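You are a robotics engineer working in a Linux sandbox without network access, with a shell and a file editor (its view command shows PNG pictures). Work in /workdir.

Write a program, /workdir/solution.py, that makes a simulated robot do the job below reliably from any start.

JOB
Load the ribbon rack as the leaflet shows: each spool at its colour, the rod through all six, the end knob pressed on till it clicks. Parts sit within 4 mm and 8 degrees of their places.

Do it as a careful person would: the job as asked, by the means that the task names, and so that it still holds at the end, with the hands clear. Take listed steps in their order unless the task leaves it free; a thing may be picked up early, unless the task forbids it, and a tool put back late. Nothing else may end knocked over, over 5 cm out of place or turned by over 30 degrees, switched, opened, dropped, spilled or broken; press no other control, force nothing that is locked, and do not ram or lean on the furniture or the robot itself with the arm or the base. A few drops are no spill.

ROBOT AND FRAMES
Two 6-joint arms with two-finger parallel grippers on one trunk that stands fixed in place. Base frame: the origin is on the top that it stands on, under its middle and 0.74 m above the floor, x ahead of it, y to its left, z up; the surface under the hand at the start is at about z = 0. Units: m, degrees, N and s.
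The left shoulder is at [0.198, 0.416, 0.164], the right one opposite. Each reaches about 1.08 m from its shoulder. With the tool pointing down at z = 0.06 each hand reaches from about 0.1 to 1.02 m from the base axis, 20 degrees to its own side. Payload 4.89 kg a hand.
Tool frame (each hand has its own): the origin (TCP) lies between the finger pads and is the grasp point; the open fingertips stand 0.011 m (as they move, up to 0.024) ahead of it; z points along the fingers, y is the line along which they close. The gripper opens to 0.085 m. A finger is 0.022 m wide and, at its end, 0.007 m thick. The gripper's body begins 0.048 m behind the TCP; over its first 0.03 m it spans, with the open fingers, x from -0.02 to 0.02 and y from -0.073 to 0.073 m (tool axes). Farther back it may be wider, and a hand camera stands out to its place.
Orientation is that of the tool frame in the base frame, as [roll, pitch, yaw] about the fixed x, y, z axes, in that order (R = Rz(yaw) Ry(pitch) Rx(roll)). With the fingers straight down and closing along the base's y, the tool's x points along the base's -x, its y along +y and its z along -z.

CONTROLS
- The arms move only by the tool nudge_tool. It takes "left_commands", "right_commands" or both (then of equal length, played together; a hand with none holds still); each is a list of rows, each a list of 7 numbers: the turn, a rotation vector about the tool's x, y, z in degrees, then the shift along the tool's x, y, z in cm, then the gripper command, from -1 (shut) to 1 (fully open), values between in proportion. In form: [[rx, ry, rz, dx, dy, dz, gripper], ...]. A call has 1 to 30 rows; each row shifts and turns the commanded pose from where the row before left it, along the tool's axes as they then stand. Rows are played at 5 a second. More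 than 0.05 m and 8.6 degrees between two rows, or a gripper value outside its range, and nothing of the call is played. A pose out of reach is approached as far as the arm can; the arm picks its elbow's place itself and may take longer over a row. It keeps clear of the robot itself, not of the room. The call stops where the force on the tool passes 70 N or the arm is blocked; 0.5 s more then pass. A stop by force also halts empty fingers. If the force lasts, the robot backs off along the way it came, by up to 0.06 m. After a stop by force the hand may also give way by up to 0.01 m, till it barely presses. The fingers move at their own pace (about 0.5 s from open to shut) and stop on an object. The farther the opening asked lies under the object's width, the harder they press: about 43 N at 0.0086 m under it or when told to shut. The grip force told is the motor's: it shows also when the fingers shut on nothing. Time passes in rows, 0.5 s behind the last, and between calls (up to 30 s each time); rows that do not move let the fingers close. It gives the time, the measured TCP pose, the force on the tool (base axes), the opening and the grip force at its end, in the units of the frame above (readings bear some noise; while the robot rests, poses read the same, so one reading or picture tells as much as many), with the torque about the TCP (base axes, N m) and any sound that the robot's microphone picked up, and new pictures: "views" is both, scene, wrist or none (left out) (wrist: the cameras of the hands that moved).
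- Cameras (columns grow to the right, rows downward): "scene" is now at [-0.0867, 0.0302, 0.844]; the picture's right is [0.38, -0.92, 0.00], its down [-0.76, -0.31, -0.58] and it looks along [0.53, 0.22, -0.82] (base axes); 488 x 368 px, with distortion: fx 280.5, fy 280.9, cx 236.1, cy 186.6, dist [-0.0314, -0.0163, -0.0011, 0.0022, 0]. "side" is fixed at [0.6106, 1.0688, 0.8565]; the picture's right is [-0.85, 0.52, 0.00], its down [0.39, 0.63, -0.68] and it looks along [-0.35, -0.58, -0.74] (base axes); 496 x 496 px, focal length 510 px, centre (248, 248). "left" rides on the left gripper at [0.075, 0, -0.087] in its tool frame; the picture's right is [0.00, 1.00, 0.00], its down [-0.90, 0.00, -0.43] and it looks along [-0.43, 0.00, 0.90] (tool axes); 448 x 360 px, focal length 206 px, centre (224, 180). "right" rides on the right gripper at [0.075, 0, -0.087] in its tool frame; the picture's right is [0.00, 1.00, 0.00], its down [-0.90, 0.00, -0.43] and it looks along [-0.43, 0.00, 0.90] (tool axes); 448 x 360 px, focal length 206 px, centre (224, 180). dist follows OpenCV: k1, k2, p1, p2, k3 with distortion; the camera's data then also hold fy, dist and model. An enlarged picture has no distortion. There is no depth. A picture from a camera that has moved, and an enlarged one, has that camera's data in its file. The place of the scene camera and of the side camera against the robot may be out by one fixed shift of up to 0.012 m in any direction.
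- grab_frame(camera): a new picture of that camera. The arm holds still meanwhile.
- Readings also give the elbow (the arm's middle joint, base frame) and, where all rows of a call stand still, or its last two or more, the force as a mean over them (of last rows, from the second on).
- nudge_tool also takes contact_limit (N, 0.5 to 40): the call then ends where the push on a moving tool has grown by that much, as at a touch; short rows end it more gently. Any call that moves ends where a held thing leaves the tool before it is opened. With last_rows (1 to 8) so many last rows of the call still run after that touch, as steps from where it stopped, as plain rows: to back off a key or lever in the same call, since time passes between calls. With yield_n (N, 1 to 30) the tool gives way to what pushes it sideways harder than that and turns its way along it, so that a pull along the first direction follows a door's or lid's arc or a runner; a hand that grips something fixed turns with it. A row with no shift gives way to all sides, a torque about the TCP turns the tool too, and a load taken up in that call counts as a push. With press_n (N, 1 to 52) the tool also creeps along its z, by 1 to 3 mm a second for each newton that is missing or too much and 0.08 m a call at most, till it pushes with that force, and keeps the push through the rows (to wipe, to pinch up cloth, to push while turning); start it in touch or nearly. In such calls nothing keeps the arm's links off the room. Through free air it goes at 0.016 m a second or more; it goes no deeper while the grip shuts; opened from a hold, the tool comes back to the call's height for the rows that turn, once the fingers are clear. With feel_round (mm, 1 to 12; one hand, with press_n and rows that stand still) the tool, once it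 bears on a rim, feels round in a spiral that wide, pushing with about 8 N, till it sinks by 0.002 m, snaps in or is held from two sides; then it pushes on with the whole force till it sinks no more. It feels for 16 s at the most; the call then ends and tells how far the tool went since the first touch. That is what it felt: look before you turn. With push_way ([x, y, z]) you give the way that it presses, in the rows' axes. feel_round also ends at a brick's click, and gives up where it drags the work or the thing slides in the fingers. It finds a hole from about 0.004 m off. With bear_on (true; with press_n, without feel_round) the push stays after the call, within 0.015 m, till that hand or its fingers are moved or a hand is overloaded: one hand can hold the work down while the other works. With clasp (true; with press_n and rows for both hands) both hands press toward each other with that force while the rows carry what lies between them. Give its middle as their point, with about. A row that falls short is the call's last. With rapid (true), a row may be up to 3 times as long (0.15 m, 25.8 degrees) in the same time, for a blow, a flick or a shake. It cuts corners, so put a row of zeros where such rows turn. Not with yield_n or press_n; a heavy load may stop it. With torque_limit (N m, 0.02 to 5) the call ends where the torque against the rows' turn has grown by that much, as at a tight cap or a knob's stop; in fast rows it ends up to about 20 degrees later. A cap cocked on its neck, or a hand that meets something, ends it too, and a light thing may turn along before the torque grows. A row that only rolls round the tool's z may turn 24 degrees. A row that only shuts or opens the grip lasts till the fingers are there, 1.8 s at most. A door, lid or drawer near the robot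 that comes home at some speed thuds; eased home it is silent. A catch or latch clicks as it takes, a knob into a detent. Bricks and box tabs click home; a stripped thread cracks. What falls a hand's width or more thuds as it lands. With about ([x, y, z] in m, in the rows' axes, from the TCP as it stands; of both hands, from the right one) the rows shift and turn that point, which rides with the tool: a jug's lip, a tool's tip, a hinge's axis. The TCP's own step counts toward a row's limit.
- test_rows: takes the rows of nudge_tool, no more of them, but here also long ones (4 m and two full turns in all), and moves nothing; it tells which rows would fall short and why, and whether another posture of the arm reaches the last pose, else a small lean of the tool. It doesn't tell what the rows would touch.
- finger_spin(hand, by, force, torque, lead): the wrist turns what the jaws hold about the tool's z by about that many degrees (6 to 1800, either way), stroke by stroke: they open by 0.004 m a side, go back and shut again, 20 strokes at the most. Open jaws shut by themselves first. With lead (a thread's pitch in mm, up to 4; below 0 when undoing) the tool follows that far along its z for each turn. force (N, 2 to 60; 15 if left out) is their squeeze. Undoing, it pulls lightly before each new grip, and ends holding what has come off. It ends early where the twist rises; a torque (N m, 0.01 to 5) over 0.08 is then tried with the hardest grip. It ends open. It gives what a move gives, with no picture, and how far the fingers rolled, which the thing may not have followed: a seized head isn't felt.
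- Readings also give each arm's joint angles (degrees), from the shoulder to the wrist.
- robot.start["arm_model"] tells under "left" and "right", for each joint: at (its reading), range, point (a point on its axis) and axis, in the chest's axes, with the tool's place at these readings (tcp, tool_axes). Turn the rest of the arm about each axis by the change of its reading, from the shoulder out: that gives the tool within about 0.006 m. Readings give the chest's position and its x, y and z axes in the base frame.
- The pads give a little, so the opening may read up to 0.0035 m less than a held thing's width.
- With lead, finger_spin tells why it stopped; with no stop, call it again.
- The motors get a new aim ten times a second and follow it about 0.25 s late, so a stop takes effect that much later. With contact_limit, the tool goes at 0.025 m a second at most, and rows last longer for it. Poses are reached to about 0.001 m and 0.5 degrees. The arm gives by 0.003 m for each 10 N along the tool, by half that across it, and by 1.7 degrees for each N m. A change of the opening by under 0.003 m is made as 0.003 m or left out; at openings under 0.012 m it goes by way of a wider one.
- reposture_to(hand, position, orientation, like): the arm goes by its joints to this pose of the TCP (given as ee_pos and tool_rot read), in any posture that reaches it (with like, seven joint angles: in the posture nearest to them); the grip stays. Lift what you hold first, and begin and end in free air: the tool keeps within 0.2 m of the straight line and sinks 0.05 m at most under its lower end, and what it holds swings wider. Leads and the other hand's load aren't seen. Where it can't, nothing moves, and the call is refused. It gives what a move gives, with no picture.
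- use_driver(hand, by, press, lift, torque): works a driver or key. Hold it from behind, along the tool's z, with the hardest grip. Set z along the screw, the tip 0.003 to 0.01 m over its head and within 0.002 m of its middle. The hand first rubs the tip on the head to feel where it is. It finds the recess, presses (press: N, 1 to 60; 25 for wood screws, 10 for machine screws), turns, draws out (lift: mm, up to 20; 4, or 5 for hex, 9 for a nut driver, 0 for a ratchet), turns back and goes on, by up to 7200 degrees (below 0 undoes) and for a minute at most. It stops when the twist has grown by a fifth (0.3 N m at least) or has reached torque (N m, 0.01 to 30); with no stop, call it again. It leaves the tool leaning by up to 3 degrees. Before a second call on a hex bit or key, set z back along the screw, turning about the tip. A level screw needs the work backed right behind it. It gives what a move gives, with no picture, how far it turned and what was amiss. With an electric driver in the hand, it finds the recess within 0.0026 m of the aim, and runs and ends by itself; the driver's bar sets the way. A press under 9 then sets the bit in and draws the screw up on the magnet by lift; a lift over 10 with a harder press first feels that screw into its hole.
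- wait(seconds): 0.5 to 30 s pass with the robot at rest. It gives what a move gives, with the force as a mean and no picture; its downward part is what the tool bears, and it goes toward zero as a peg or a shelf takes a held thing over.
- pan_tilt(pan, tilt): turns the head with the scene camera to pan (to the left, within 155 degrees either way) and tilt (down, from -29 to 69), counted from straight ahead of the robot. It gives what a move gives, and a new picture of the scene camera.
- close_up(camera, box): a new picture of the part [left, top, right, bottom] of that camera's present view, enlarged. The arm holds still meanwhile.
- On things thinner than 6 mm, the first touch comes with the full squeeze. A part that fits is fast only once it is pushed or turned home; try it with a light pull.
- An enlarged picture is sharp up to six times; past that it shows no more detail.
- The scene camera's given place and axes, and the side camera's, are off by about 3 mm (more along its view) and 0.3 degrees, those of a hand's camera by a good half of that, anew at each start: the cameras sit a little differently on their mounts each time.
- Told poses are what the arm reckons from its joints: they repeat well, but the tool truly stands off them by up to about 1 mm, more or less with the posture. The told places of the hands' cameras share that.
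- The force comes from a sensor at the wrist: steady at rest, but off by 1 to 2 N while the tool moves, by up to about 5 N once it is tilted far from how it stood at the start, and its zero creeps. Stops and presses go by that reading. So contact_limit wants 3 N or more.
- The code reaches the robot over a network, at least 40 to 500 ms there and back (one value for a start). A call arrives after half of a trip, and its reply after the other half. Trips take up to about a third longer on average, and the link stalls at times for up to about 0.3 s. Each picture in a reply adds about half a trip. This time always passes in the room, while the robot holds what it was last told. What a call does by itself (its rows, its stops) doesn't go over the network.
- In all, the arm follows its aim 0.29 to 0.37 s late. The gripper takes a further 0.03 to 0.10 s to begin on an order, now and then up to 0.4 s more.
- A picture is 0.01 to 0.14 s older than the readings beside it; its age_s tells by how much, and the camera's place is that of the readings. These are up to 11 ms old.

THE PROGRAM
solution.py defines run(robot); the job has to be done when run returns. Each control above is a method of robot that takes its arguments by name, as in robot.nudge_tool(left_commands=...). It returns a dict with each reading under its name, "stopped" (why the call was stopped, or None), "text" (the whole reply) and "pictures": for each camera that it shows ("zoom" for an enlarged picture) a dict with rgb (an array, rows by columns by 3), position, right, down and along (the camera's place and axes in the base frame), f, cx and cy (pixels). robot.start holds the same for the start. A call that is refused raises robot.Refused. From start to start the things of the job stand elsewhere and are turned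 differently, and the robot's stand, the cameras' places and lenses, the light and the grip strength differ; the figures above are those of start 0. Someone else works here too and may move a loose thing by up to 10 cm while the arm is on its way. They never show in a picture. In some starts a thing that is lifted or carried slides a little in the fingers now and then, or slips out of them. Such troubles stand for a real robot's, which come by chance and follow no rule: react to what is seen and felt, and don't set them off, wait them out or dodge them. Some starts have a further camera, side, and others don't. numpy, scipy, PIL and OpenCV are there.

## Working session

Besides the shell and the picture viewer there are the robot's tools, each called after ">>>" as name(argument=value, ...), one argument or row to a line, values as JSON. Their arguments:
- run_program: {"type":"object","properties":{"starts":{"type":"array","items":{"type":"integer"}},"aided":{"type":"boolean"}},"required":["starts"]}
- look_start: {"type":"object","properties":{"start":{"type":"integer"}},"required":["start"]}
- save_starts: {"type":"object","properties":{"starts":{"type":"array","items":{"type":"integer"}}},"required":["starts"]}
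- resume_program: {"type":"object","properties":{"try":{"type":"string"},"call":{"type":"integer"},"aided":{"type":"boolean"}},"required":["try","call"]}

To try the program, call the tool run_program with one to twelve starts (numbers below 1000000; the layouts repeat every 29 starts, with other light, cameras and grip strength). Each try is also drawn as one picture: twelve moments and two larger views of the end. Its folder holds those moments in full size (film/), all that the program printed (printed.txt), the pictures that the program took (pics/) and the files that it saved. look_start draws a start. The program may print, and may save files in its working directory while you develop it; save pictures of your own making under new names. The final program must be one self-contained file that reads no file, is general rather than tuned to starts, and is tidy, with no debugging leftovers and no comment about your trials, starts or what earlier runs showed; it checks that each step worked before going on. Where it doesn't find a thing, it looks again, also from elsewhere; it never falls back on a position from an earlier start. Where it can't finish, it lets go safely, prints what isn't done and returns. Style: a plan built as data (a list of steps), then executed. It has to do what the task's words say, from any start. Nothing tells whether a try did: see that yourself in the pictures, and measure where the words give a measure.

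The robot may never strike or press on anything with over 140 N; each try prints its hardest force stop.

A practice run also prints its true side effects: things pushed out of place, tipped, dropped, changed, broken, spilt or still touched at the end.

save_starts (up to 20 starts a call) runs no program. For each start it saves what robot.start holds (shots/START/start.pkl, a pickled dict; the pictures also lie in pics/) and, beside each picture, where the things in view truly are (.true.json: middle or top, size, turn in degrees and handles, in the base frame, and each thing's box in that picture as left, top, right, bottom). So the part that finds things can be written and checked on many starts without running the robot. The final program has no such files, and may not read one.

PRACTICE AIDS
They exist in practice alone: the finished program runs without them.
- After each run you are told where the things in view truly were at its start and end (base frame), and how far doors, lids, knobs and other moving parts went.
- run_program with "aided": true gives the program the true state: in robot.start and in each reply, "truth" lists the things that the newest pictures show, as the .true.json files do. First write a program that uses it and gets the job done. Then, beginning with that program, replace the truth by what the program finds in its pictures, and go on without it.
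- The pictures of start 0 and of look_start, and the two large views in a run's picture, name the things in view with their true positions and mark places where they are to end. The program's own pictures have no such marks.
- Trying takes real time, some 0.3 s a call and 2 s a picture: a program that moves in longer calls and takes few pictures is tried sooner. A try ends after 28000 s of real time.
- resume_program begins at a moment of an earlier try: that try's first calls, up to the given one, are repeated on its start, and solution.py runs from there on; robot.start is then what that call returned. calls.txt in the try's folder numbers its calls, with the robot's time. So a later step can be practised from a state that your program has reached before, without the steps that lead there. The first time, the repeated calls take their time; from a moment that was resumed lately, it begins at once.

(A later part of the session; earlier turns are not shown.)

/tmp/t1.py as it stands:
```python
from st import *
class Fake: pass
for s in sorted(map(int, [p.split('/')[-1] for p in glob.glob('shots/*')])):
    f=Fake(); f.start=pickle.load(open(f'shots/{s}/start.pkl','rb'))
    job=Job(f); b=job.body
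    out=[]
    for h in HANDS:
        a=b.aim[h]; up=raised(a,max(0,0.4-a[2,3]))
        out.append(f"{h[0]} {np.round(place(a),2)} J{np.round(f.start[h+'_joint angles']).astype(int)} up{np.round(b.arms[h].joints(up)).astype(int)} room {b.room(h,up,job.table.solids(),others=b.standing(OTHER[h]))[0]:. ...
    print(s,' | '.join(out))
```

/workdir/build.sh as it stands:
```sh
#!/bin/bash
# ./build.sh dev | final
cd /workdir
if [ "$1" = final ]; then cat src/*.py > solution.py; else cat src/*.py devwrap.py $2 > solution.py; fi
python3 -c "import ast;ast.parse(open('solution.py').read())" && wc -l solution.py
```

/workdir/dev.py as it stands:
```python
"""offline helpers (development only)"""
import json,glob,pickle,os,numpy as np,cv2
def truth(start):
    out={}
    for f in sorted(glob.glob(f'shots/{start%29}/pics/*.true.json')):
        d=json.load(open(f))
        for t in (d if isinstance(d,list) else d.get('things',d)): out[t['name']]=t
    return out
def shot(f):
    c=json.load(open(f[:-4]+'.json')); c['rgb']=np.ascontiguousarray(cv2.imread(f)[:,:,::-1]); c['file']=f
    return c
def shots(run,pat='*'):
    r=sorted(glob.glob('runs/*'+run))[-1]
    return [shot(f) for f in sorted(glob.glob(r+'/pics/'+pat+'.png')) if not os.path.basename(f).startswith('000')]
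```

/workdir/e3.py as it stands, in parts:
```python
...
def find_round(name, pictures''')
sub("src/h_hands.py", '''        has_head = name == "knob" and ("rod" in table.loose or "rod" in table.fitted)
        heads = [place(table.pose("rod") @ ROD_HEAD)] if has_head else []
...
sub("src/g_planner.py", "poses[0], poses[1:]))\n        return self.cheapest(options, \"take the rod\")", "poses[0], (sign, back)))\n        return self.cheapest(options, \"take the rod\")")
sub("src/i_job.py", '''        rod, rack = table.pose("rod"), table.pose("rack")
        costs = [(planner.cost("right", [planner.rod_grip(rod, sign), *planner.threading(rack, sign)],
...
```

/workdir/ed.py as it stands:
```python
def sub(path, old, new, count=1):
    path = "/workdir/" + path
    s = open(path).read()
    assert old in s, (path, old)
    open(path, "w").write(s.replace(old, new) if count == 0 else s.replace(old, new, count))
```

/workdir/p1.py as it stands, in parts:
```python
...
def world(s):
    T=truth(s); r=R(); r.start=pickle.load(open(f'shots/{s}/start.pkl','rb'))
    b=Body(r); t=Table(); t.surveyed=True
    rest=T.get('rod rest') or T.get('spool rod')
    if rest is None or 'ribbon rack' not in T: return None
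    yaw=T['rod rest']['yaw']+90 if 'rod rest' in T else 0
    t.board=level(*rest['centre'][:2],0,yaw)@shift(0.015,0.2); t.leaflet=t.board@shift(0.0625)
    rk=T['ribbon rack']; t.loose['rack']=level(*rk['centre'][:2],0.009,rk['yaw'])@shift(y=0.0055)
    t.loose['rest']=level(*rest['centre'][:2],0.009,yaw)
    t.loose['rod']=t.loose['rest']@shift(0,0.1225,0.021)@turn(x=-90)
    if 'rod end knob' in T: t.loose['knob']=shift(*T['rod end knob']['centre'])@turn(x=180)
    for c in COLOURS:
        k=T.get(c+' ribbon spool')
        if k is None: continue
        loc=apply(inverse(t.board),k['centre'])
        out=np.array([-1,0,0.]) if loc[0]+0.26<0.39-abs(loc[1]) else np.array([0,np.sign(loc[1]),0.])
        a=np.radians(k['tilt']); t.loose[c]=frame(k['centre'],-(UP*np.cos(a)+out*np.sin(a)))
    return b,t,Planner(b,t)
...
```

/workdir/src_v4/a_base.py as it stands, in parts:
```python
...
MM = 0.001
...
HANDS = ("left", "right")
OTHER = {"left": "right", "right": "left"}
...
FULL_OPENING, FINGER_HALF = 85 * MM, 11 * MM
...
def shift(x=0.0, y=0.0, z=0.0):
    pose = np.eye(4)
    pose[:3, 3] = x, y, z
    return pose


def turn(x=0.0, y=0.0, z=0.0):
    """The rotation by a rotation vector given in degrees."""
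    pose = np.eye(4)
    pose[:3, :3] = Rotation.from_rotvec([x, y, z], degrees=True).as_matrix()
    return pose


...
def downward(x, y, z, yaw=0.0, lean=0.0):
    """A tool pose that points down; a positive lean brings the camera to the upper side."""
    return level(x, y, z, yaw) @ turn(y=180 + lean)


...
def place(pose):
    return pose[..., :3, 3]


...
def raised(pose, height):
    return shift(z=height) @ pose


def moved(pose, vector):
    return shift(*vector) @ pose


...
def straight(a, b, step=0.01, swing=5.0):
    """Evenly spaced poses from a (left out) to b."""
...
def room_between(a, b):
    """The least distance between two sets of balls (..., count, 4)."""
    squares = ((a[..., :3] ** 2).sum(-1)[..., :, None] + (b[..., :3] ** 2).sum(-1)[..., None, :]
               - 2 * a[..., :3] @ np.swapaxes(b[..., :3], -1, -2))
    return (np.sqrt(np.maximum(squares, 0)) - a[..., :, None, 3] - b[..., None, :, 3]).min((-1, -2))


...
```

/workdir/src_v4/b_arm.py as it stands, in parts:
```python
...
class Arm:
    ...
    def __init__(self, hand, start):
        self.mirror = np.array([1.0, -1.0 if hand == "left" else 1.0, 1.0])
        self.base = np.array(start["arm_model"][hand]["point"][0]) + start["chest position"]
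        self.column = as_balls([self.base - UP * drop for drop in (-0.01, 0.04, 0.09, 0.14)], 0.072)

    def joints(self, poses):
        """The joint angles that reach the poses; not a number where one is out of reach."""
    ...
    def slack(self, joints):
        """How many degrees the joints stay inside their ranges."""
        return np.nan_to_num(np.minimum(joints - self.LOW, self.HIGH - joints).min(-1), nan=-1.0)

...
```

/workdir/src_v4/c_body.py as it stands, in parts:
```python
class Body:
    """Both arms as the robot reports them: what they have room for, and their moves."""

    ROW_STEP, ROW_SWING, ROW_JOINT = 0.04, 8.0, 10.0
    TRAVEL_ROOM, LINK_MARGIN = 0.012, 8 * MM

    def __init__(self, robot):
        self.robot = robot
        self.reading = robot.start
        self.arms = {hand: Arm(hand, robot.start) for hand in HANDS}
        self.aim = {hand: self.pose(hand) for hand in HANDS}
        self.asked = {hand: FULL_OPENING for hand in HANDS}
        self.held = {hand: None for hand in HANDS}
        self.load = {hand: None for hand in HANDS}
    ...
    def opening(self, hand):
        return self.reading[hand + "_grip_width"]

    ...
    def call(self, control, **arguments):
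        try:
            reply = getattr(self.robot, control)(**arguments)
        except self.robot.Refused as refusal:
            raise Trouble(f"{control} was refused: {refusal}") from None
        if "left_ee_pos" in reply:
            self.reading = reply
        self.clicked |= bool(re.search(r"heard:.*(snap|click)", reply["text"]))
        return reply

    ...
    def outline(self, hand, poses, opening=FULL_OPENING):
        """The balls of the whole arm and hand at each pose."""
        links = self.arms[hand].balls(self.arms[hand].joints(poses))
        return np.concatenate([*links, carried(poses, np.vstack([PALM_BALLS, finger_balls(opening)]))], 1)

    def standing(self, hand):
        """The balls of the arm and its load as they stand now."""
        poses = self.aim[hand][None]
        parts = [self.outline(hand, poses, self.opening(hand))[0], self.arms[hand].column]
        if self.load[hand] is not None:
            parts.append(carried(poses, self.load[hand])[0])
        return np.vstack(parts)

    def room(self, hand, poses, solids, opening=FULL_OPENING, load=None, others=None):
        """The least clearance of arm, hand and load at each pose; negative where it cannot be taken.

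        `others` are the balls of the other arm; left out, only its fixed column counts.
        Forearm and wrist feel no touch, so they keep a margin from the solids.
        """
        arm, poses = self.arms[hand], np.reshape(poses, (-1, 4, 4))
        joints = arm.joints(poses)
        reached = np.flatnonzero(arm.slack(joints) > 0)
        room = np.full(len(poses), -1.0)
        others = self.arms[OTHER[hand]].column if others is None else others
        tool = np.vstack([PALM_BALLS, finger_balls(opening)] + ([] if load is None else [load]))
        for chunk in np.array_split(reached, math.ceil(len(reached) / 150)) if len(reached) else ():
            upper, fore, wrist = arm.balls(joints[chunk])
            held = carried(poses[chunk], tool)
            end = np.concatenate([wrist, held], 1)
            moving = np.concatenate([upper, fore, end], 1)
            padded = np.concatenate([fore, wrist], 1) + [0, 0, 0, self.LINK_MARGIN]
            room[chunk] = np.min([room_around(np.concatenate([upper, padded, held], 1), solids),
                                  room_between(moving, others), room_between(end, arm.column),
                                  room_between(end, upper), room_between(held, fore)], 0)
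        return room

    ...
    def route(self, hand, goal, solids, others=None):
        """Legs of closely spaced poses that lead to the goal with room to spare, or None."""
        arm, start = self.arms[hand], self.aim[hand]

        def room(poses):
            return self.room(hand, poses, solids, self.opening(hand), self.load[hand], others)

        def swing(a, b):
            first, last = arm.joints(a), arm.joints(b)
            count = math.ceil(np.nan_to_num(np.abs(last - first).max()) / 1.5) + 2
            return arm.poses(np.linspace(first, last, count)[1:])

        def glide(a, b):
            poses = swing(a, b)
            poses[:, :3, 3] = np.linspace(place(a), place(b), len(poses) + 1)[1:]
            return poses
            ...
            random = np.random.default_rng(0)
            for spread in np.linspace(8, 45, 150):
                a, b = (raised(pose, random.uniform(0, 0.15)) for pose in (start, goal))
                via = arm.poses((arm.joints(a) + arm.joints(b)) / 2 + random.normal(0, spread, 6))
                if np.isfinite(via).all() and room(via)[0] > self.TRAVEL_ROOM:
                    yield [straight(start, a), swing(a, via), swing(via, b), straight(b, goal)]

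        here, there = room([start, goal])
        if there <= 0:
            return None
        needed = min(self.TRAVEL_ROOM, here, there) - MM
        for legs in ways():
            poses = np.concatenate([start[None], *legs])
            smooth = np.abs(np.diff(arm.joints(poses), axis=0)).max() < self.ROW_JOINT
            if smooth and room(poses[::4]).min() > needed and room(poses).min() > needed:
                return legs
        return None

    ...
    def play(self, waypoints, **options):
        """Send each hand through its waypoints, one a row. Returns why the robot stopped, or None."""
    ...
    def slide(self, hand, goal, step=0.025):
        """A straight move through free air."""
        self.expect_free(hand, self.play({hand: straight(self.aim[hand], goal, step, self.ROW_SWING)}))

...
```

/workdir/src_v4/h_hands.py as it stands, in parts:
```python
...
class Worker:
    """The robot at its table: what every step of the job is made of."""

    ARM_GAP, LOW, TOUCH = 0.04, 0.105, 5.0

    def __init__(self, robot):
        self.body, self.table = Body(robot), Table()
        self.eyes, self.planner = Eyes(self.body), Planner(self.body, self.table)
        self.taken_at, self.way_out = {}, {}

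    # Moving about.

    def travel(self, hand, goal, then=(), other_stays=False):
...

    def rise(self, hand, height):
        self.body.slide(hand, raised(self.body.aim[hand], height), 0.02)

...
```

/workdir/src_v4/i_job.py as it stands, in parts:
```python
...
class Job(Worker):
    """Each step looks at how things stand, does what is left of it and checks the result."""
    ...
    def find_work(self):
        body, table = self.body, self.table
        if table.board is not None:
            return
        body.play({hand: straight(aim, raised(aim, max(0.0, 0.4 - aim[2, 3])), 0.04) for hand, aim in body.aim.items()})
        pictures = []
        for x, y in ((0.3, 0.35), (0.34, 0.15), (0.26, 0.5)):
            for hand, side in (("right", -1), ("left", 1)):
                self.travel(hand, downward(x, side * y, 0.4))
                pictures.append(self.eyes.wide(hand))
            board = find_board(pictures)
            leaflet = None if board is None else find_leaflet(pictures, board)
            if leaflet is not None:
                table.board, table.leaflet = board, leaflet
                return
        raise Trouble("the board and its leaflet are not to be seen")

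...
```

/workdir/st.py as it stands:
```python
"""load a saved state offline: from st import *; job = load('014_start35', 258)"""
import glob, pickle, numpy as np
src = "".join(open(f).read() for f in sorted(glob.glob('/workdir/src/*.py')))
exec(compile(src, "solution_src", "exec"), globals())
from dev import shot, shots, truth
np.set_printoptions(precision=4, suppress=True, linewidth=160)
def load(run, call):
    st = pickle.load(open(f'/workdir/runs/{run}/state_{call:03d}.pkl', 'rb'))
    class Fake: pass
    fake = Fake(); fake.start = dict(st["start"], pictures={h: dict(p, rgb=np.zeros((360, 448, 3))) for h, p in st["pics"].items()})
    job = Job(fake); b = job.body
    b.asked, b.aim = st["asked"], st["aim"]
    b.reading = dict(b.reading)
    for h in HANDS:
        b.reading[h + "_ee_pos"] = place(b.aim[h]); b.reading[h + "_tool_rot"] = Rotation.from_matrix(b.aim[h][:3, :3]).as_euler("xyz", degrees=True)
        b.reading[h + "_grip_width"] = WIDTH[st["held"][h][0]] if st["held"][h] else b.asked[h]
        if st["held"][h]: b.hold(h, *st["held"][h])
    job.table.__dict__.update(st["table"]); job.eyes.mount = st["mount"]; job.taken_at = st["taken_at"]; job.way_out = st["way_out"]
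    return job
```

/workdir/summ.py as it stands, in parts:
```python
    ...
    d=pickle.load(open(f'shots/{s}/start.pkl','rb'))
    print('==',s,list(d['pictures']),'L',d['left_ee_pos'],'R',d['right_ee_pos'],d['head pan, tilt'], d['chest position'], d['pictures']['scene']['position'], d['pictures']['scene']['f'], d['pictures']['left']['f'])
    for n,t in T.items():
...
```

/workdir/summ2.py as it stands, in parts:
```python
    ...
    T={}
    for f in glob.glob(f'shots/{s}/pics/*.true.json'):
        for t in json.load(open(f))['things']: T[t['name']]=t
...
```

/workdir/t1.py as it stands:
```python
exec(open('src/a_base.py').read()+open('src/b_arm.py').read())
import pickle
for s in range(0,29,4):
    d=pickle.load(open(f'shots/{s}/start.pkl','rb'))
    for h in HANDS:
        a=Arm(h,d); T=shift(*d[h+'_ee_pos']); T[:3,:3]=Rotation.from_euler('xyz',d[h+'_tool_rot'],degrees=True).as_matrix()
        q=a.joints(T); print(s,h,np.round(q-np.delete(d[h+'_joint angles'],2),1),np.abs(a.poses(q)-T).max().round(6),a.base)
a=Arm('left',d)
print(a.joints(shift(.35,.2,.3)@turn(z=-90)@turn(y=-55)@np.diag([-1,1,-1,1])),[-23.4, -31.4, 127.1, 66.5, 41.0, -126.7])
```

```bash
cd /workdir && PYTHONPATH=.:$PYTHONPATH python3 /tmp/t1.py 2>&1 | sed 's/  */ /g'
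```

```text
/tmp/t1.py:9: RuntimeWarning: invalid value encountered in cast
 out.append(f"{h[0]} {np.round(place(a),2)} J{np.round(f.start[h+'_joint angles']).astype(int)} up{np.round(b.arms[h].joints(up)).astype(int)} room {b.room(h,up,job.table.solids(),others=b.standing(OTHER[h]))[0]:.3f}")
0 l [0.21 0.92 0.26] J[-88 3 0 100 103 90 -88] up[-88 2 80 82 90 -88] room 0.020 | r [0.38 0.06 0.31] J[43 10 0 85 95 90 43] up[43 10 71 81 90 43] room 0.020
1 l [0.64 0.1 0.26] J[17 22 0 76 98 90 17] up[17 23 54 77 90 17] room -0.010 | r [ 0.53 -0.33 0.31] J[-5 -4 0 99 95 90 -5] up[-5 -4 86 82 90 -5] room 0.020
2 l [0.35 0.9 0.27] J[-72 8 0 93 100 90 -73] up[-73 7 75 82 90 -73] room 0.020 | r [0.47 0.09 0.26] J[39 20 0 78 99 90 39] up[39 21 57 78 90 39] room 0.020
3 l [0.35 0.89 0.32] J[-72 6 0 87 93 90 -72] up[-72 7 75 82 90 -72] room 0.020 | r [0.38 0.05 0.33] J[42 9 0 83 92 90 42] up[42 10 72 81 90 42] room 0.020
4 l [0.21 0.93 0.32] J[-89 2 0 92 94 90 -89] up[-89 3 79 82 90 -89] room 0.020 | r [0.47 0.04 0.31] J[36 16 0 78 93 90 36] up[36 16 63 80 90 36] room 0.020
5 l [0.35 0.9 0.34] J[-72 6 0 84 91 90 -72] up[-72 7 75 82 90 -72] room 0.020 | r [0.39 0.04 0.32] J[41 8 0 85 93 90 41] up[41 9 73 82 90 41] room 0.020
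6 l [0.21 0.92 0.29] J[-88 2 0 96 98 90 -88] up[-89 2 80 82 90 -89] room 0.020 | r [0.47 0.05 0.3 ] J[36 16 0 79 94 90 36] up[36 17 63 80 90 36] room 0.020
7 l [0.55 0.09 0.34] J[21 12 0 78 90 90 21] up[21 12 68 81 90 21] room 0.020 | r [ 0.51 -0.28 0.27] J[ 0 -4 0 105 101 90 0] up[ 1 -5 87 82 90 1] room 0.020
8 l [0.21 0.92 0.32] J[-88 2 0 92 95 90 -88] up[-89 2 80 82 90 -89] room 0.020 | r [0.47 0.05 0.26] J[ 37 18 0 83 100 90 37] up[37 18 62 79 90 37] room 0.020
9 l [0.21 0.92 0.29] J[-88 2 0 96 98 90 -88] up[-88 2 80 82 90 -88] room 0.020 | r [0.47 0.07 0.26] J[ 38 19 0 81 100 90 38] up[38 19 60 79 90 38] room 0.020
10 l [0.39 1.03 0.33] J[-72 27 0 59 86 90 -73] up[-73 29 45 74 90 -73] room 0.020 | r [0.39 0.03 0.36] J[40 6 0 82 88 90 40] up[40 7 75 82 90 40] room 0.020
11 l [0.21 0.92 0.34] J[-88 1 0 90 92 90 -88] up[-88 2 80 82 90 -88] room 0.020 | r [0.47 0.04 0.31] J[36 15 0 78 94 90 36] up[36 16 64 80 90 35] room 0.020
12 l [0.41 0.51 0.29] J[-36 -22 0 116 94 90 -36] up[-36 -21 99 78 90 -36] room 0.020 | r [0.47 0.01 0.28] J[33 12 0 86 99 90 33] up[33 12 68 81 90 33] room 0.020
13 l [0.21 0.92 0.26] J[-88 3 0 99 102 90 -88] up[-89 2 80 82 90 -89] room 0.020 | r [0.38 0.06 0.36] J[43 10 0 77 87 90 43] up[43 11 70 81 90 43] room 0.020
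14 l [0.35 0.89 0.26] J[-72 8 0 94 102 90 -72] up[-72 7 75 82 90 -72] room 0.020 | r [0.48 0.02 0.32] J[34 14 0 79 93 90 34] up[34 14 66 80 90 34] room 0.020
15 l [0.41 0.48 0.27] J[-33 -23 0 119 96 90 -33] up[-33 -22 99 77 90 -33] room 0.020 | r [0.38 0.05 0.32] J[42 9 0 85 94 90 42] up[42 9 72 81 90 42] room 0.020
16 l [0.21 0.92 0.28] J[-88 2 0 98 100 90 -88] up[-88 2 81 82 90 -88] room 0.020 | r [0.39 0.04 0.33] J[41 8 0 84 91 90 41] up[41 8 73 81 90 41] room 0.020
17 l [0.35 0.9 0.36] J[-73 7 0 81 88 90 -73] up[-73 8 74 82 90 -73] room 0.020 | r [0.47 0.05 0.26] J[ 37 17 0 82 100 90 37] up[37 17 62 79 90 36] room 0.020
18 l [0.21 0.92 0.33] J[-88 1 0 92 93 90 -88] up[-88 2 80 82 90 -88] room 0.020 | r [0.39 0.04 0.34] J[41 7 0 83 90 90 41] up[41 8 74 82 90 41] room 0.020
19 l [0.35 0.9 0.34] J[-73 7 0 83 90 90 -73] up[-73 8 74 82 90 -73] room 0.020 | r [0.47 0.03 0.31] J[35 15 0 79 94 90 35] up[35 15 64 80 90 35] room 0.020
20 l [0.4 0.47 0.27] J[-32 -23 0 119 96 90 -32] up[-32 -22 100 77 90 -32] room 0.020 | r [0.47 0.05 0.26] J[ 36 17 0 84 101 90 36] up[36 17 63 80 90 36] room 0.020
21 l [0.21 0.92 0.32] J[-88 1 0 93 94 90 -88] up[-88 2 81 82 90 -88] room 0.020 | r [0.39 0.04 0.33] J[40 7 0 84 92 90 40] up[41 8 74 82 90 41] room 0.020
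22 l [0.21 0.92 0.33] J[-88 2 0 90 92 90 -88] up[-89 2 80 82 90 -89] room 0.020 | r [0.38 0.05 0.36] J[42 8 0 80 88 90 42] up[42 9 72 81 90 42] room 0.020
23 l [0.21 0.92 0.28] J[-88 2 0 97 99 90 -88] up[-88 2 80 82 90 -88] room 0.020 | r [0.47 0.08 0.25] J[ 38 20 0 80 100 90 38] up[39 20 58 78 90 39] room 0.020
24 l [0.5 0.6 0.35] J[-39 -5 0 94 89 90 -39] up[-39 -5 87 82 90 -39] room 0.020 | r [0.38 0.07 0.3 ] J[43 10 0 86 96 90 43] up[43 11 70 81 90 43] room 0.020
25 l [0.53 0.19 0.28] J[12 3 0 97 99 90 12] up[12 2 80 82 90 12] room 0.020 | r [ 0.38 -0.84 0.33] J[-68 3 0 89 92 90 -68] up[-68 3 79 82 90 -68] room 0.020
26 l [0.21 0.91 0.3 ] J[-88 1 0 96 96 90 -88] up[-88 1 81 82 90 -88] room 0.020 | r [0.47 0.04 0.3 ] J[36 16 0 79 94 90 36] up[36 16 63 80 90 36] room 0.020
27 l [0.47 0.02 0.28] J[31 10 0 89 99 90 30] up[31 10 71 81 90 31] room 0.020 | r [ 0.6 -0.54 0.36] J[-26 6 0 82 88 90 -26] up[-27 7 75 82 90 -27] room 0.020
28 l [0.21 0.91 0.36] J[-88 1 0 87 88 90 -88] up[-88 1 81 82 90 -88] room 0.020 | r [0.47 0.04 0.28] J[36 16 0 81 97 90 36] up[36 17 63 80 90 36] room 0.020
213 l [0.21 1.19 0.38] J[-89 52 0 8 60 90 -89] up[ -89 -9223372036854775808 -9223372036854775808 -9223372036854775808 90 -89] room -1.000 | r [0.38 0.06 0.36] J[42 10 0 78 87 90 42] up[42 10 71 81 90 42] room 0.020
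```

>>> save_starts(
  starts=[300,301,302,303,304,305,306,307,308,309,310,311,312,313,314,315,316,317,318,319],
)

```text
shots/300: start.pkl, pics/000_scene.true.json, pics/000_right.true.json, pics/000_left.true.json, pics/000_side.true.json
shots/301: start.pkl, pics/000_scene.true.json, pics/000_right.true.json, pics/000_left.true.json, pics/000_side.true.json
shots/302: start.pkl, pics/000_scene.true.json, pics/000_right.true.json, pics/000_left.true.json, pics/000_side.true.json
shots/303: start.pkl, pics/000_scene.true.json, pics/000_right.true.json, pics/000_left.true.json, pics/000_side.true.json
shots/304: start.pkl, pics/000_scene.true.json, pics/000_right.true.json, pics/000_left.true.json, pics/000_side.true.json
shots/305: start.pkl, pics/000_scene.true.json, pics/000_right.true.json, pics/000_left.true.json, pics/000_side.true.json
shots/306: start.pkl, pics/000_scene.true.json, pics/000_right.true.json, pics/000_left.true.json, pics/000_side.true.json
shots/307: start.pkl, pics/000_scene.true.json, pics/000_right.true.json, pics/000_left.true.json, pics/000_side.true.json
shots/308: start.pkl, pics/000_scene.true.json, pics/000_right.true.json, pics/000_left.true.json, pics/000_side.true.json
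shots/309: start.pkl, pics/000_scene.true.json, pics/000_right.true.json, pics/000_left.true.json, pics/000_side.true.json
shots/310: start.pkl, pics/000_scene.true.json, pics/000_right.true.json, pics/000_left.true.json, pics/000_side.true.json
shots/311: start.pkl, pics/000_scene.true.json, pics/000_right.true.json, pics/000_left.true.json, pics/000_side.true.json
shots/312: start.pkl, pics/000_scene.true.json, pics/000_right.true.json, pics/000_left.true.json, pics/000_side.true.json
shots/313: start.pkl, pics/000_scene.true.json, pics/000_right.true.json, pics/000_left.true.json, pics/000_side.true.json
shots/314: start.pkl, pics/000_scene.true.json, pics/000_right.true.json, pics/000_left.true.json, pics/000_side.true.json
shots/315: start.pkl, pics/000_scene.true.json, pics/000_right.true.json, pics/000_left.true.json, pics/000_side.true.json
shots/316: start.pkl, pics/000_scene.true.json, pics/000_right.true.json, pics/000_left.true.json, pics/000_side.true.json
shots/317: start.pkl, pics/000_scene.true.json, pics/000_right.true.json, pics/000_left.true.json, pics/000_side.true.json
shots/318: start.pkl, pics/000_scene.true.json, pics/000_right.true.json, pics/000_left.true.json, pics/000_side.true.json
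shots/319: start.pkl, pics/000_scene.true.json, pics/000_right.true.json, pics/000_left.true.json, pics/000_side.true.json
```

>>> save_starts(
  starts=[320,321,322,323,324,325,326,327,328,329,330,331,332,333,334,335,336,337,338,339],
)

```text
shots/320: start.pkl, pics/000_scene.true.json, pics/000_right.true.json, pics/000_left.true.json, pics/000_side.true.json
shots/321: start.pkl, pics/000_scene.true.json, pics/000_right.true.json, pics/000_left.true.json, pics/000_side.true.json
shots/322: start.pkl, pics/000_scene.true.json, pics/000_right.true.json, pics/000_left.true.json, pics/000_side.true.json
shots/323: start.pkl, pics/000_scene.true.json, pics/000_right.true.json, pics/000_left.true.json, pics/000_side.true.json
shots/324: start.pkl, pics/000_scene.true.json, pics/000_right.true.json, pics/000_left.true.json, pics/000_side.true.json
shots/325: start.pkl, pics/000_scene.true.json, pics/000_right.true.json, pics/000_left.true.json, pics/000_side.true.json
shots/326: start.pkl, pics/000_scene.true.json, pics/000_right.true.json, pics/000_left.true.json, pics/000_side.true.json
shots/327: start.pkl, pics/000_scene.true.json, pics/000_right.true.json, pics/000_left.true.json, pics/000_side.true.json
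shots/328: start.pkl, pics/000_scene.true.json, pics/000_right.true.json, pics/000_left.true.json, pics/000_side.true.json
shots/329: start.pkl, pics/000_scene.true.json, pics/000_right.true.json, pics/000_left.true.json, pics/000_side.true.json
shots/330: start.pkl, pics/000_scene.true.json, pics/000_right.true.json, pics/000_left.true.json, pics/000_side.true.json
shots/331: start.pkl, pics/000_scene.true.json, pics/000_right.true.json, pics/000_left.true.json, pics/000_side.true.json
shots/332: start.pkl, pics/000_scene.true.json, pics/000_right.true.json, pics/000_left.true.json, pics/000_side.true.json
shots/333: start.pkl, pics/000_scene.true.json, pics/000_right.true.json, pics/000_left.true.json, pics/000_side.true.json
shots/334: start.pkl, pics/000_scene.true.json, pics/000_right.true.json, pics/000_left.true.json, pics/000_side.true.json
shots/335: start.pkl, pics/000_scene.true.json, pics/000_right.true.json, pics/000_left.true.json, pics/000_side.true.json
shots/336: start.pkl, pics/000_scene.true.json, pics/000_right.true.json, pics/000_left.true.json, pics/000_side.true.json
shots/337: start.pkl, pics/000_scene.true.json, pics/000_right.true.json, pics/000_left.true.json, pics/000_side.true.json
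shots/338: start.pkl, pics/000_scene.true.json, pics/000_right.true.json, pics/000_left.true.json, pics/000_side.true.json
shots/339: start.pkl, pics/000_scene.true.json, pics/000_right.true.json, pics/000_left.true.json, pics/000_side.true.json
```

>>> save_starts(
  starts=[340,341,342,343,344,345,346,347,348,349,350,351,352,353,354,355,356,357,358,387],
)

```text
shots/340: start.pkl, pics/000_scene.true.json, pics/000_right.true.json, pics/000_left.true.json, pics/000_side.true.json
shots/341: start.pkl, pics/000_scene.true.json, pics/000_right.true.json, pics/000_left.true.json, pics/000_side.true.json
shots/342: start.pkl, pics/000_scene.true.json, pics/000_right.true.json, pics/000_left.true.json, pics/000_side.true.json
shots/343: start.pkl, pics/000_scene.true.json, pics/000_right.true.json, pics/000_left.true.json, pics/000_side.true.json
shots/344: start.pkl, pics/000_scene.true.json, pics/000_right.true.json, pics/000_left.true.json, pics/000_side.true.json
shots/345: start.pkl, pics/000_scene.true.json, pics/000_right.true.json, pics/000_left.true.json, pics/000_side.true.json
shots/346: start.pkl, pics/000_scene.true.json, pics/000_right.true.json, pics/000_left.true.json, pics/000_side.true.json
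shots/347: start.pkl, pics/000_scene.true.json, pics/000_right.true.json, pics/000_left.true.json, pics/000_side.true.json
shots/348: start.pkl, pics/000_scene.true.json, pics/000_right.true.json, pics/000_left.true.json, pics/000_side.true.json
shots/349: start.pkl, pics/000_scene.true.json, pics/000_right.true.json, pics/000_left.true.json, pics/000_side.true.json
shots/350: start.pkl, pics/000_scene.true.json, pics/000_right.true.json, pics/000_left.true.json, pics/000_side.true.json
shots/351: start.pkl, pics/000_scene.true.json, pics/000_right.true.json, pics/000_left.true.json, pics/000_side.true.json
shots/352: start.pkl, pics/000_scene.true.json, pics/000_right.true.json, pics/000_left.true.json, pics/000_side.true.json
shots/353: start.pkl, pics/000_scene.true.json, pics/000_right.true.json, pics/000_left.true.json, pics/000_side.true.json
shots/354: start.pkl, pics/000_scene.true.json, pics/000_right.true.json, pics/000_left.true.json, pics/000_side.true.json
shots/355: start.pkl, pics/000_scene.true.json, pics/000_right.true.json, pics/000_left.true.json, pics/000_side.true.json
shots/356: start.pkl, pics/000_scene.true.json, pics/000_right.true.json, pics/000_left.true.json, pics/000_side.true.json
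shots/357: start.pkl, pics/000_scene.true.json, pics/000_right.true.json, pics/000_left.true.json, pics/000_side.true.json
shots/358: start.pkl, pics/000_scene.true.json, pics/000_right.true.json, pics/000_left.true.json, pics/000_side.true.json
shots/387: start.pkl, pics/000_scene.true.json, pics/000_right.true.json, pics/000_left.true.json, pics/000_side.true.json
```

```bash
cd /workdir && cat > /tmp/t2.py <<'EOF'
from st import *
import json
rows=[]
for s in sorted(map(int, [p.split('/')[-1] for p in glob.glob('shots/*')])):
    st=pickle.load(open(f'shots/{s}/start.pkl','rb'))
    T={}
    for f in glob.glob(f'shots/{s}/pics/*.true.json'):
        j=json.load(open(f))
        for t in (j if isinstance(j,list) else j.get('things',[])):
            if isinstance(t,dict) and 'name' in t: T[t['name']]=t
    rows.append((s,st,T))
for h in HANDS:
    P=np.array([r[1][h+'_ee_pos'] for r in rows]); J=np.array([r[1][h+'_joint angles'] for r in rows]); R=np.array([r[1][h+'_tool_rot'] for r in rows])
    print(h,'pos',P.min(0),P.max(0)); print('  J',J.min(0),J.max(0)); print('  rot',np.abs(R).min(0),np.abs(R).max(0))
    for (s,_,_),p,j in zip(rows,P,J):
        if j[3]<65 or j[3]>125: print('   ',s,s%29,p,j)
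D=np.array([np.linalg.norm(np.subtract(r[1]['left_ee_pos'],r[1]['right_ee_pos'])) for r in rows]); print('hand gap',np.sort(D)[:6],[rows[i][0] for i in np.argsort(D)[:6]])
B=[(r[0],r[2]['grey work board']) for r in rows if 'grey work board' in r[2]]
C=np.array([[*b['centre'][:2],b['yaw']] for _,b in B]); print(len(B),'board',C.min(0),C.max(0))
print(sorted(set(np.round(C[:,1],2))))
print({tuple(np.round(r[1]['arm_model']['left']['point'][0],3)) for r in rows},{tuple(np.round(r[1]['chest position'],3)) for r in rows})
EOF
PYTHONPATH=.:$PYTHONPATH python3 /tmp/t2.py 2>&1 | sed 's/  */ /g; s/np.float64//g'
```

```text
left pos [0.206 0.0197 0.2589] [0.6416 1.1952 0.3774]
 J [-88.7 -33.1 0. 8. 60.2 89.9 -88.8] [ 30.6 52.2 0. 124.8 102.7 90.2 30.5]
 rot [179.7 0. 179.7] [180. 0.2 180. ]
 10 10 [0.3939 1.0333 0.3266] [-72.5 27.2 0. 58.9 86. 90. -72.6]
 213 10 [0.2124 1.1927 0.3774] [-88.6 52.2 0. 8. 60.2 90. -88.6]
 329 10 [0.3938 1.0334 0.3272] [-72.5 27.2 0. 58.8 85.9 90. -72.5]
 358 10 [0.212 1.1952 0.3703] [-88.7 51.2 0. 11.2 62.4 90. -88.7]
right pos [ 0.3777 -0.8473 0.2535] [0.6004 0.0928 0.3636]
 J [-67.9 -9.7 0. 70.8 86.6 89.8 -67.9] [ 43.2 21. 0. 108.1 102.4 90.2 43.2]
 rot [179.8 0. 179.7] [180. 0.1 180. ]
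hand gap [0.38 0.3865 0.398 0.4096 0.4097 0.4189] [7, 355, 300, 309, 303, 318]
44 board [ 0.42 -0.265 -92. ] [ 0.472 0.358 -89. ]
[(-0.26), (-0.25), (-0.24), (-0.23), (0.05), (0.31), (0.32), (0.33), (0.34), (0.36)]
{((0.06), (0.42), (0.0))} {((-0.0), (0.0), (0.164))}
```

```bash
cd /workdir && cat > /tmp/e2.py <<'EOF'
from ed import sub
sub('src/b_arm.py', "self.HIGH - joints).min(-1), nan=-1.0)", "self.HIGH - joints).min(-1), nan=-360.0)")
sub('src/c_body.py', "    def room(self, hand, poses, solids, opening=FULL_OPENING, load=None, others=None):",
    "    def room(self, hand, poses, solids, opening=FULL_OPENING, load=None, others=None, least_slack=0.0):")
sub('src/c_body.py', "np.flatnonzero(arm.slack(joints) > 0)", "np.flatnonzero(arm.slack(joints) > least_slack)")
sub('src/c_body.py', '''        arm, start = self.arms[hand], self.aim[hand]

        def room(poses):
            return self.room(hand, poses, solids, self.opening(hand), self.load[hand], others)
''', '''        arm, start = self.arms[hand], self.aim[hand]
        least_slack = np.clip(arm.slack(arm.joints(start)) - 1, -20, 0)

        def room(poses):
            return self.room(hand, poses, solids, self.opening(hand), self.load[hand], others, least_slack)
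''')
sub('src/c_body.py', '''        if there <= 0:
''', '''        if there <= 0 or here == self.UNREACHED:
''')
sub('src/c_body.py', "        room = np.full(len(poses), -1.0)\n", "        room = np.full(len(poses), self.UNREACHED)\n")
sub('src/c_body.py', "    TRAVEL_ROOM, LINK_MARGIN = 0.012, 8 * MM\n", "    TRAVEL_ROOM, LINK_MARGIN, UNREACHED = 0.012, 8 * MM, -1.0\n")
sub('src/h_hands.py', '''    def rise(self, hand, height):
''', '''    def gather(self, hand):
        """Raise the hand over all that may stand on the table and, if it is far out, draw it toward its shoulder."""
        aim = self.body.aim[hand]
        out = (place(aim) - self.body.arms[hand].base) * [1, 1, 0]
        goal = moved(aim, -out * max(0.0, 1 - self.EASY_REACH / np.linalg.norm(out)))
        self.body.slide(hand, raised(goal, max(0.0, self.HIGH - aim[2, 3])), 0.02)

    def rise(self, hand, height):
''')
sub('src/h_hands.py', "    ARM_GAP, LOW, TOUCH = 0.04, 0.105, 5.0\n", "    ARM_GAP, EASY_REACH, LOW, HIGH, TOUCH = 0.04, 0.62, 0.105, 0.4, 5.0\n")
sub('src/i_job.py', '''        body, table = self.body, self.table
        if table.board is not None:
            return
        body.play({hand: straight(aim, raised(aim, max(0.0, 0.4 - aim[2, 3])), 0.04) for hand, aim in body.aim.items()})
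        pictures = []
''', '''        table, pictures = self.table, []
        if table.board is not None:
            return
        for hand in HANDS:
            self.gather(hand)
''')
sub('src/i_job.py', "downward(x, side * y, 0.4))", "downward(x, side * y, self.HIGH))")
EOF
PYTHONPATH=.:$PYTHONPATH python3 /tmp/e2.py
cat > /tmp/t3.py <<'EOF'
"""kinematic dry run of the first moves on every saved start"""
from st import *
import time
class Done(Exception): pass
class Fake:
    class Refused(Exception): pass
    def __init__(s, start): s.start=start; s.r=dict(start); s.n=0; s.rows=0; s.frames=0; s.gap=9; s.job=None
    def nudge_tool(s, **k):
        s.n+=1; r=dict(s.r, stopped=None, text="")
        for h in HANDS:
            if h+'_commands' not in k: continue
            p=shift(*r[h+'_ee_pos']); p[:3,:3]=Rotation.from_euler('xyz',r[h+'_tool_rot'],degrees=True).as_matrix()
            b=s.job.body
            for row in k[h+'_commands']:
                assert np.linalg.norm(row[:3])<=8.6 and np.linalg.norm(row[3:6])<=5
                p=p@shift(*np.array(row[3:6])/100)@turn(*row[:3]); s.rows+=1
                assert np.isfinite(b.arms[h].joints(p)).all()
                s.gap=min(s.gap, room_between(b.outline(h,p[None])[0], b.standing(OTHER[h])))
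            r[h+'_ee_pos']=place(p); r[h+'_tool_rot']=Rotation.from_matrix(p[:3,:3]).as_euler('xyz',degrees=True)
        s.r=r; return r
    def grab_frame(s, camera):
        s.frames+=1
        if s.frames==6: raise Done
        return dict(s.r, text="", pictures={camera: dict(s.start['pictures'][camera], rgb=np.zeros((360,448,3)))})
import st
st.find_board=lambda pictures: None
res=[]
for n in sorted(map(int, [p.split('/')[-1] for p in glob.glob('shots/*')])):
    f=Fake(pickle.load(open(f'shots/{n}/start.pkl','rb'))); f.job=job=Job(f)
    try: job.find_work()
    except Done: res.append((n,f.rows,round(float(f.gap),3)))
    except Trouble as t: print(n,'TROUBLE',t,f.frames)
print(len(res),'ok; most rows',sorted(res,key=lambda r:-r[1])[:4],'least gap',sorted(res,key=lambda r:r[2])[:4])
EOF
time PYTHONPATH=.:$PYTHONPATH python3 /tmp/t3.py 2>&1 | tail -30
```

```text
331 TROUBLE the right hand finds no free way 4
332 TROUBLE the right hand finds no free way 4
333 TROUBLE the right hand finds no free way 4
334 TROUBLE the right hand finds no free way 4
335 TROUBLE the right hand finds no free way 4
336 TROUBLE the right hand finds no free way 4
337 TROUBLE the right hand finds no free way 4
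338 TROUBLE the right hand finds no free way 4
339 TROUBLE the right hand finds no free way 4
340 TROUBLE the right hand finds no free way 4
341 TROUBLE the right hand finds no free way 4
342 TROUBLE the right hand finds no free way 4
343 TROUBLE the right hand finds no free way 4
344 TROUBLE the right hand finds no free way 4
345 TROUBLE the right hand finds no free way 4
346 TROUBLE the right hand finds no free way 4
347 TROUBLE the right hand finds no free way 4
348 TROUBLE the right hand finds no free way 4
349 TROUBLE the right hand finds no free way 4
350 TROUBLE the right hand finds no free way 4
351 TROUBLE the right hand finds no free way 4
352 TROUBLE the right hand finds no free way 4
353 TROUBLE the right hand finds no free way 4
354 TROUBLE the right hand finds no free way 4
355 TROUBLE the right hand finds no free way 4
356 TROUBLE the right hand finds no free way 4
357 TROUBLE the right hand finds no free way 4
358 TROUBLE the right hand finds no free way 4
387 TROUBLE the right hand finds no free way 4
0 ok; most rows [] least gap []
real	0m16.578s
user	0m16.292s
sys	0m0.378s
```

```bash
cd /workdir && sed -i 's/((0.3, 0.35), (0.34, 0.15), (0.26, 0.5))/((0.3, 0.35), (0.34, 0.15), (0.36, 0.55))/' src/i_job.py && grep -n "0.36, 0.55" src/i_job.py && time PYTHONPATH=.:$PYTHONPATH python3 /tmp/t3.py 2>&1 | tail -8
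```

```text
25:        for x, y in ((0.3, 0.35), (0.34, 0.15), (0.36, 0.55)):
90 ok; most rows [(358, 90, 0.153), (213, 88, 0.153), (2, 86, 0.153), (23, 86, 0.153)] least gap [(0, 84, 0.153), (1, 70, 0.153), (2, 86, 0.153), (3, 80, 0.153)]
real	0m21.700s
user	0m21.313s
sys	0m0.539s
```

```bash
cd /workdir && ./build.sh final && awk 'length>120{print FILENAME": "FNR": "length}' solution.py; md5sum solution.py
```

```text
2004 solution.py
d89bc00f378e63435b81536fd97442d3  solution.py
```

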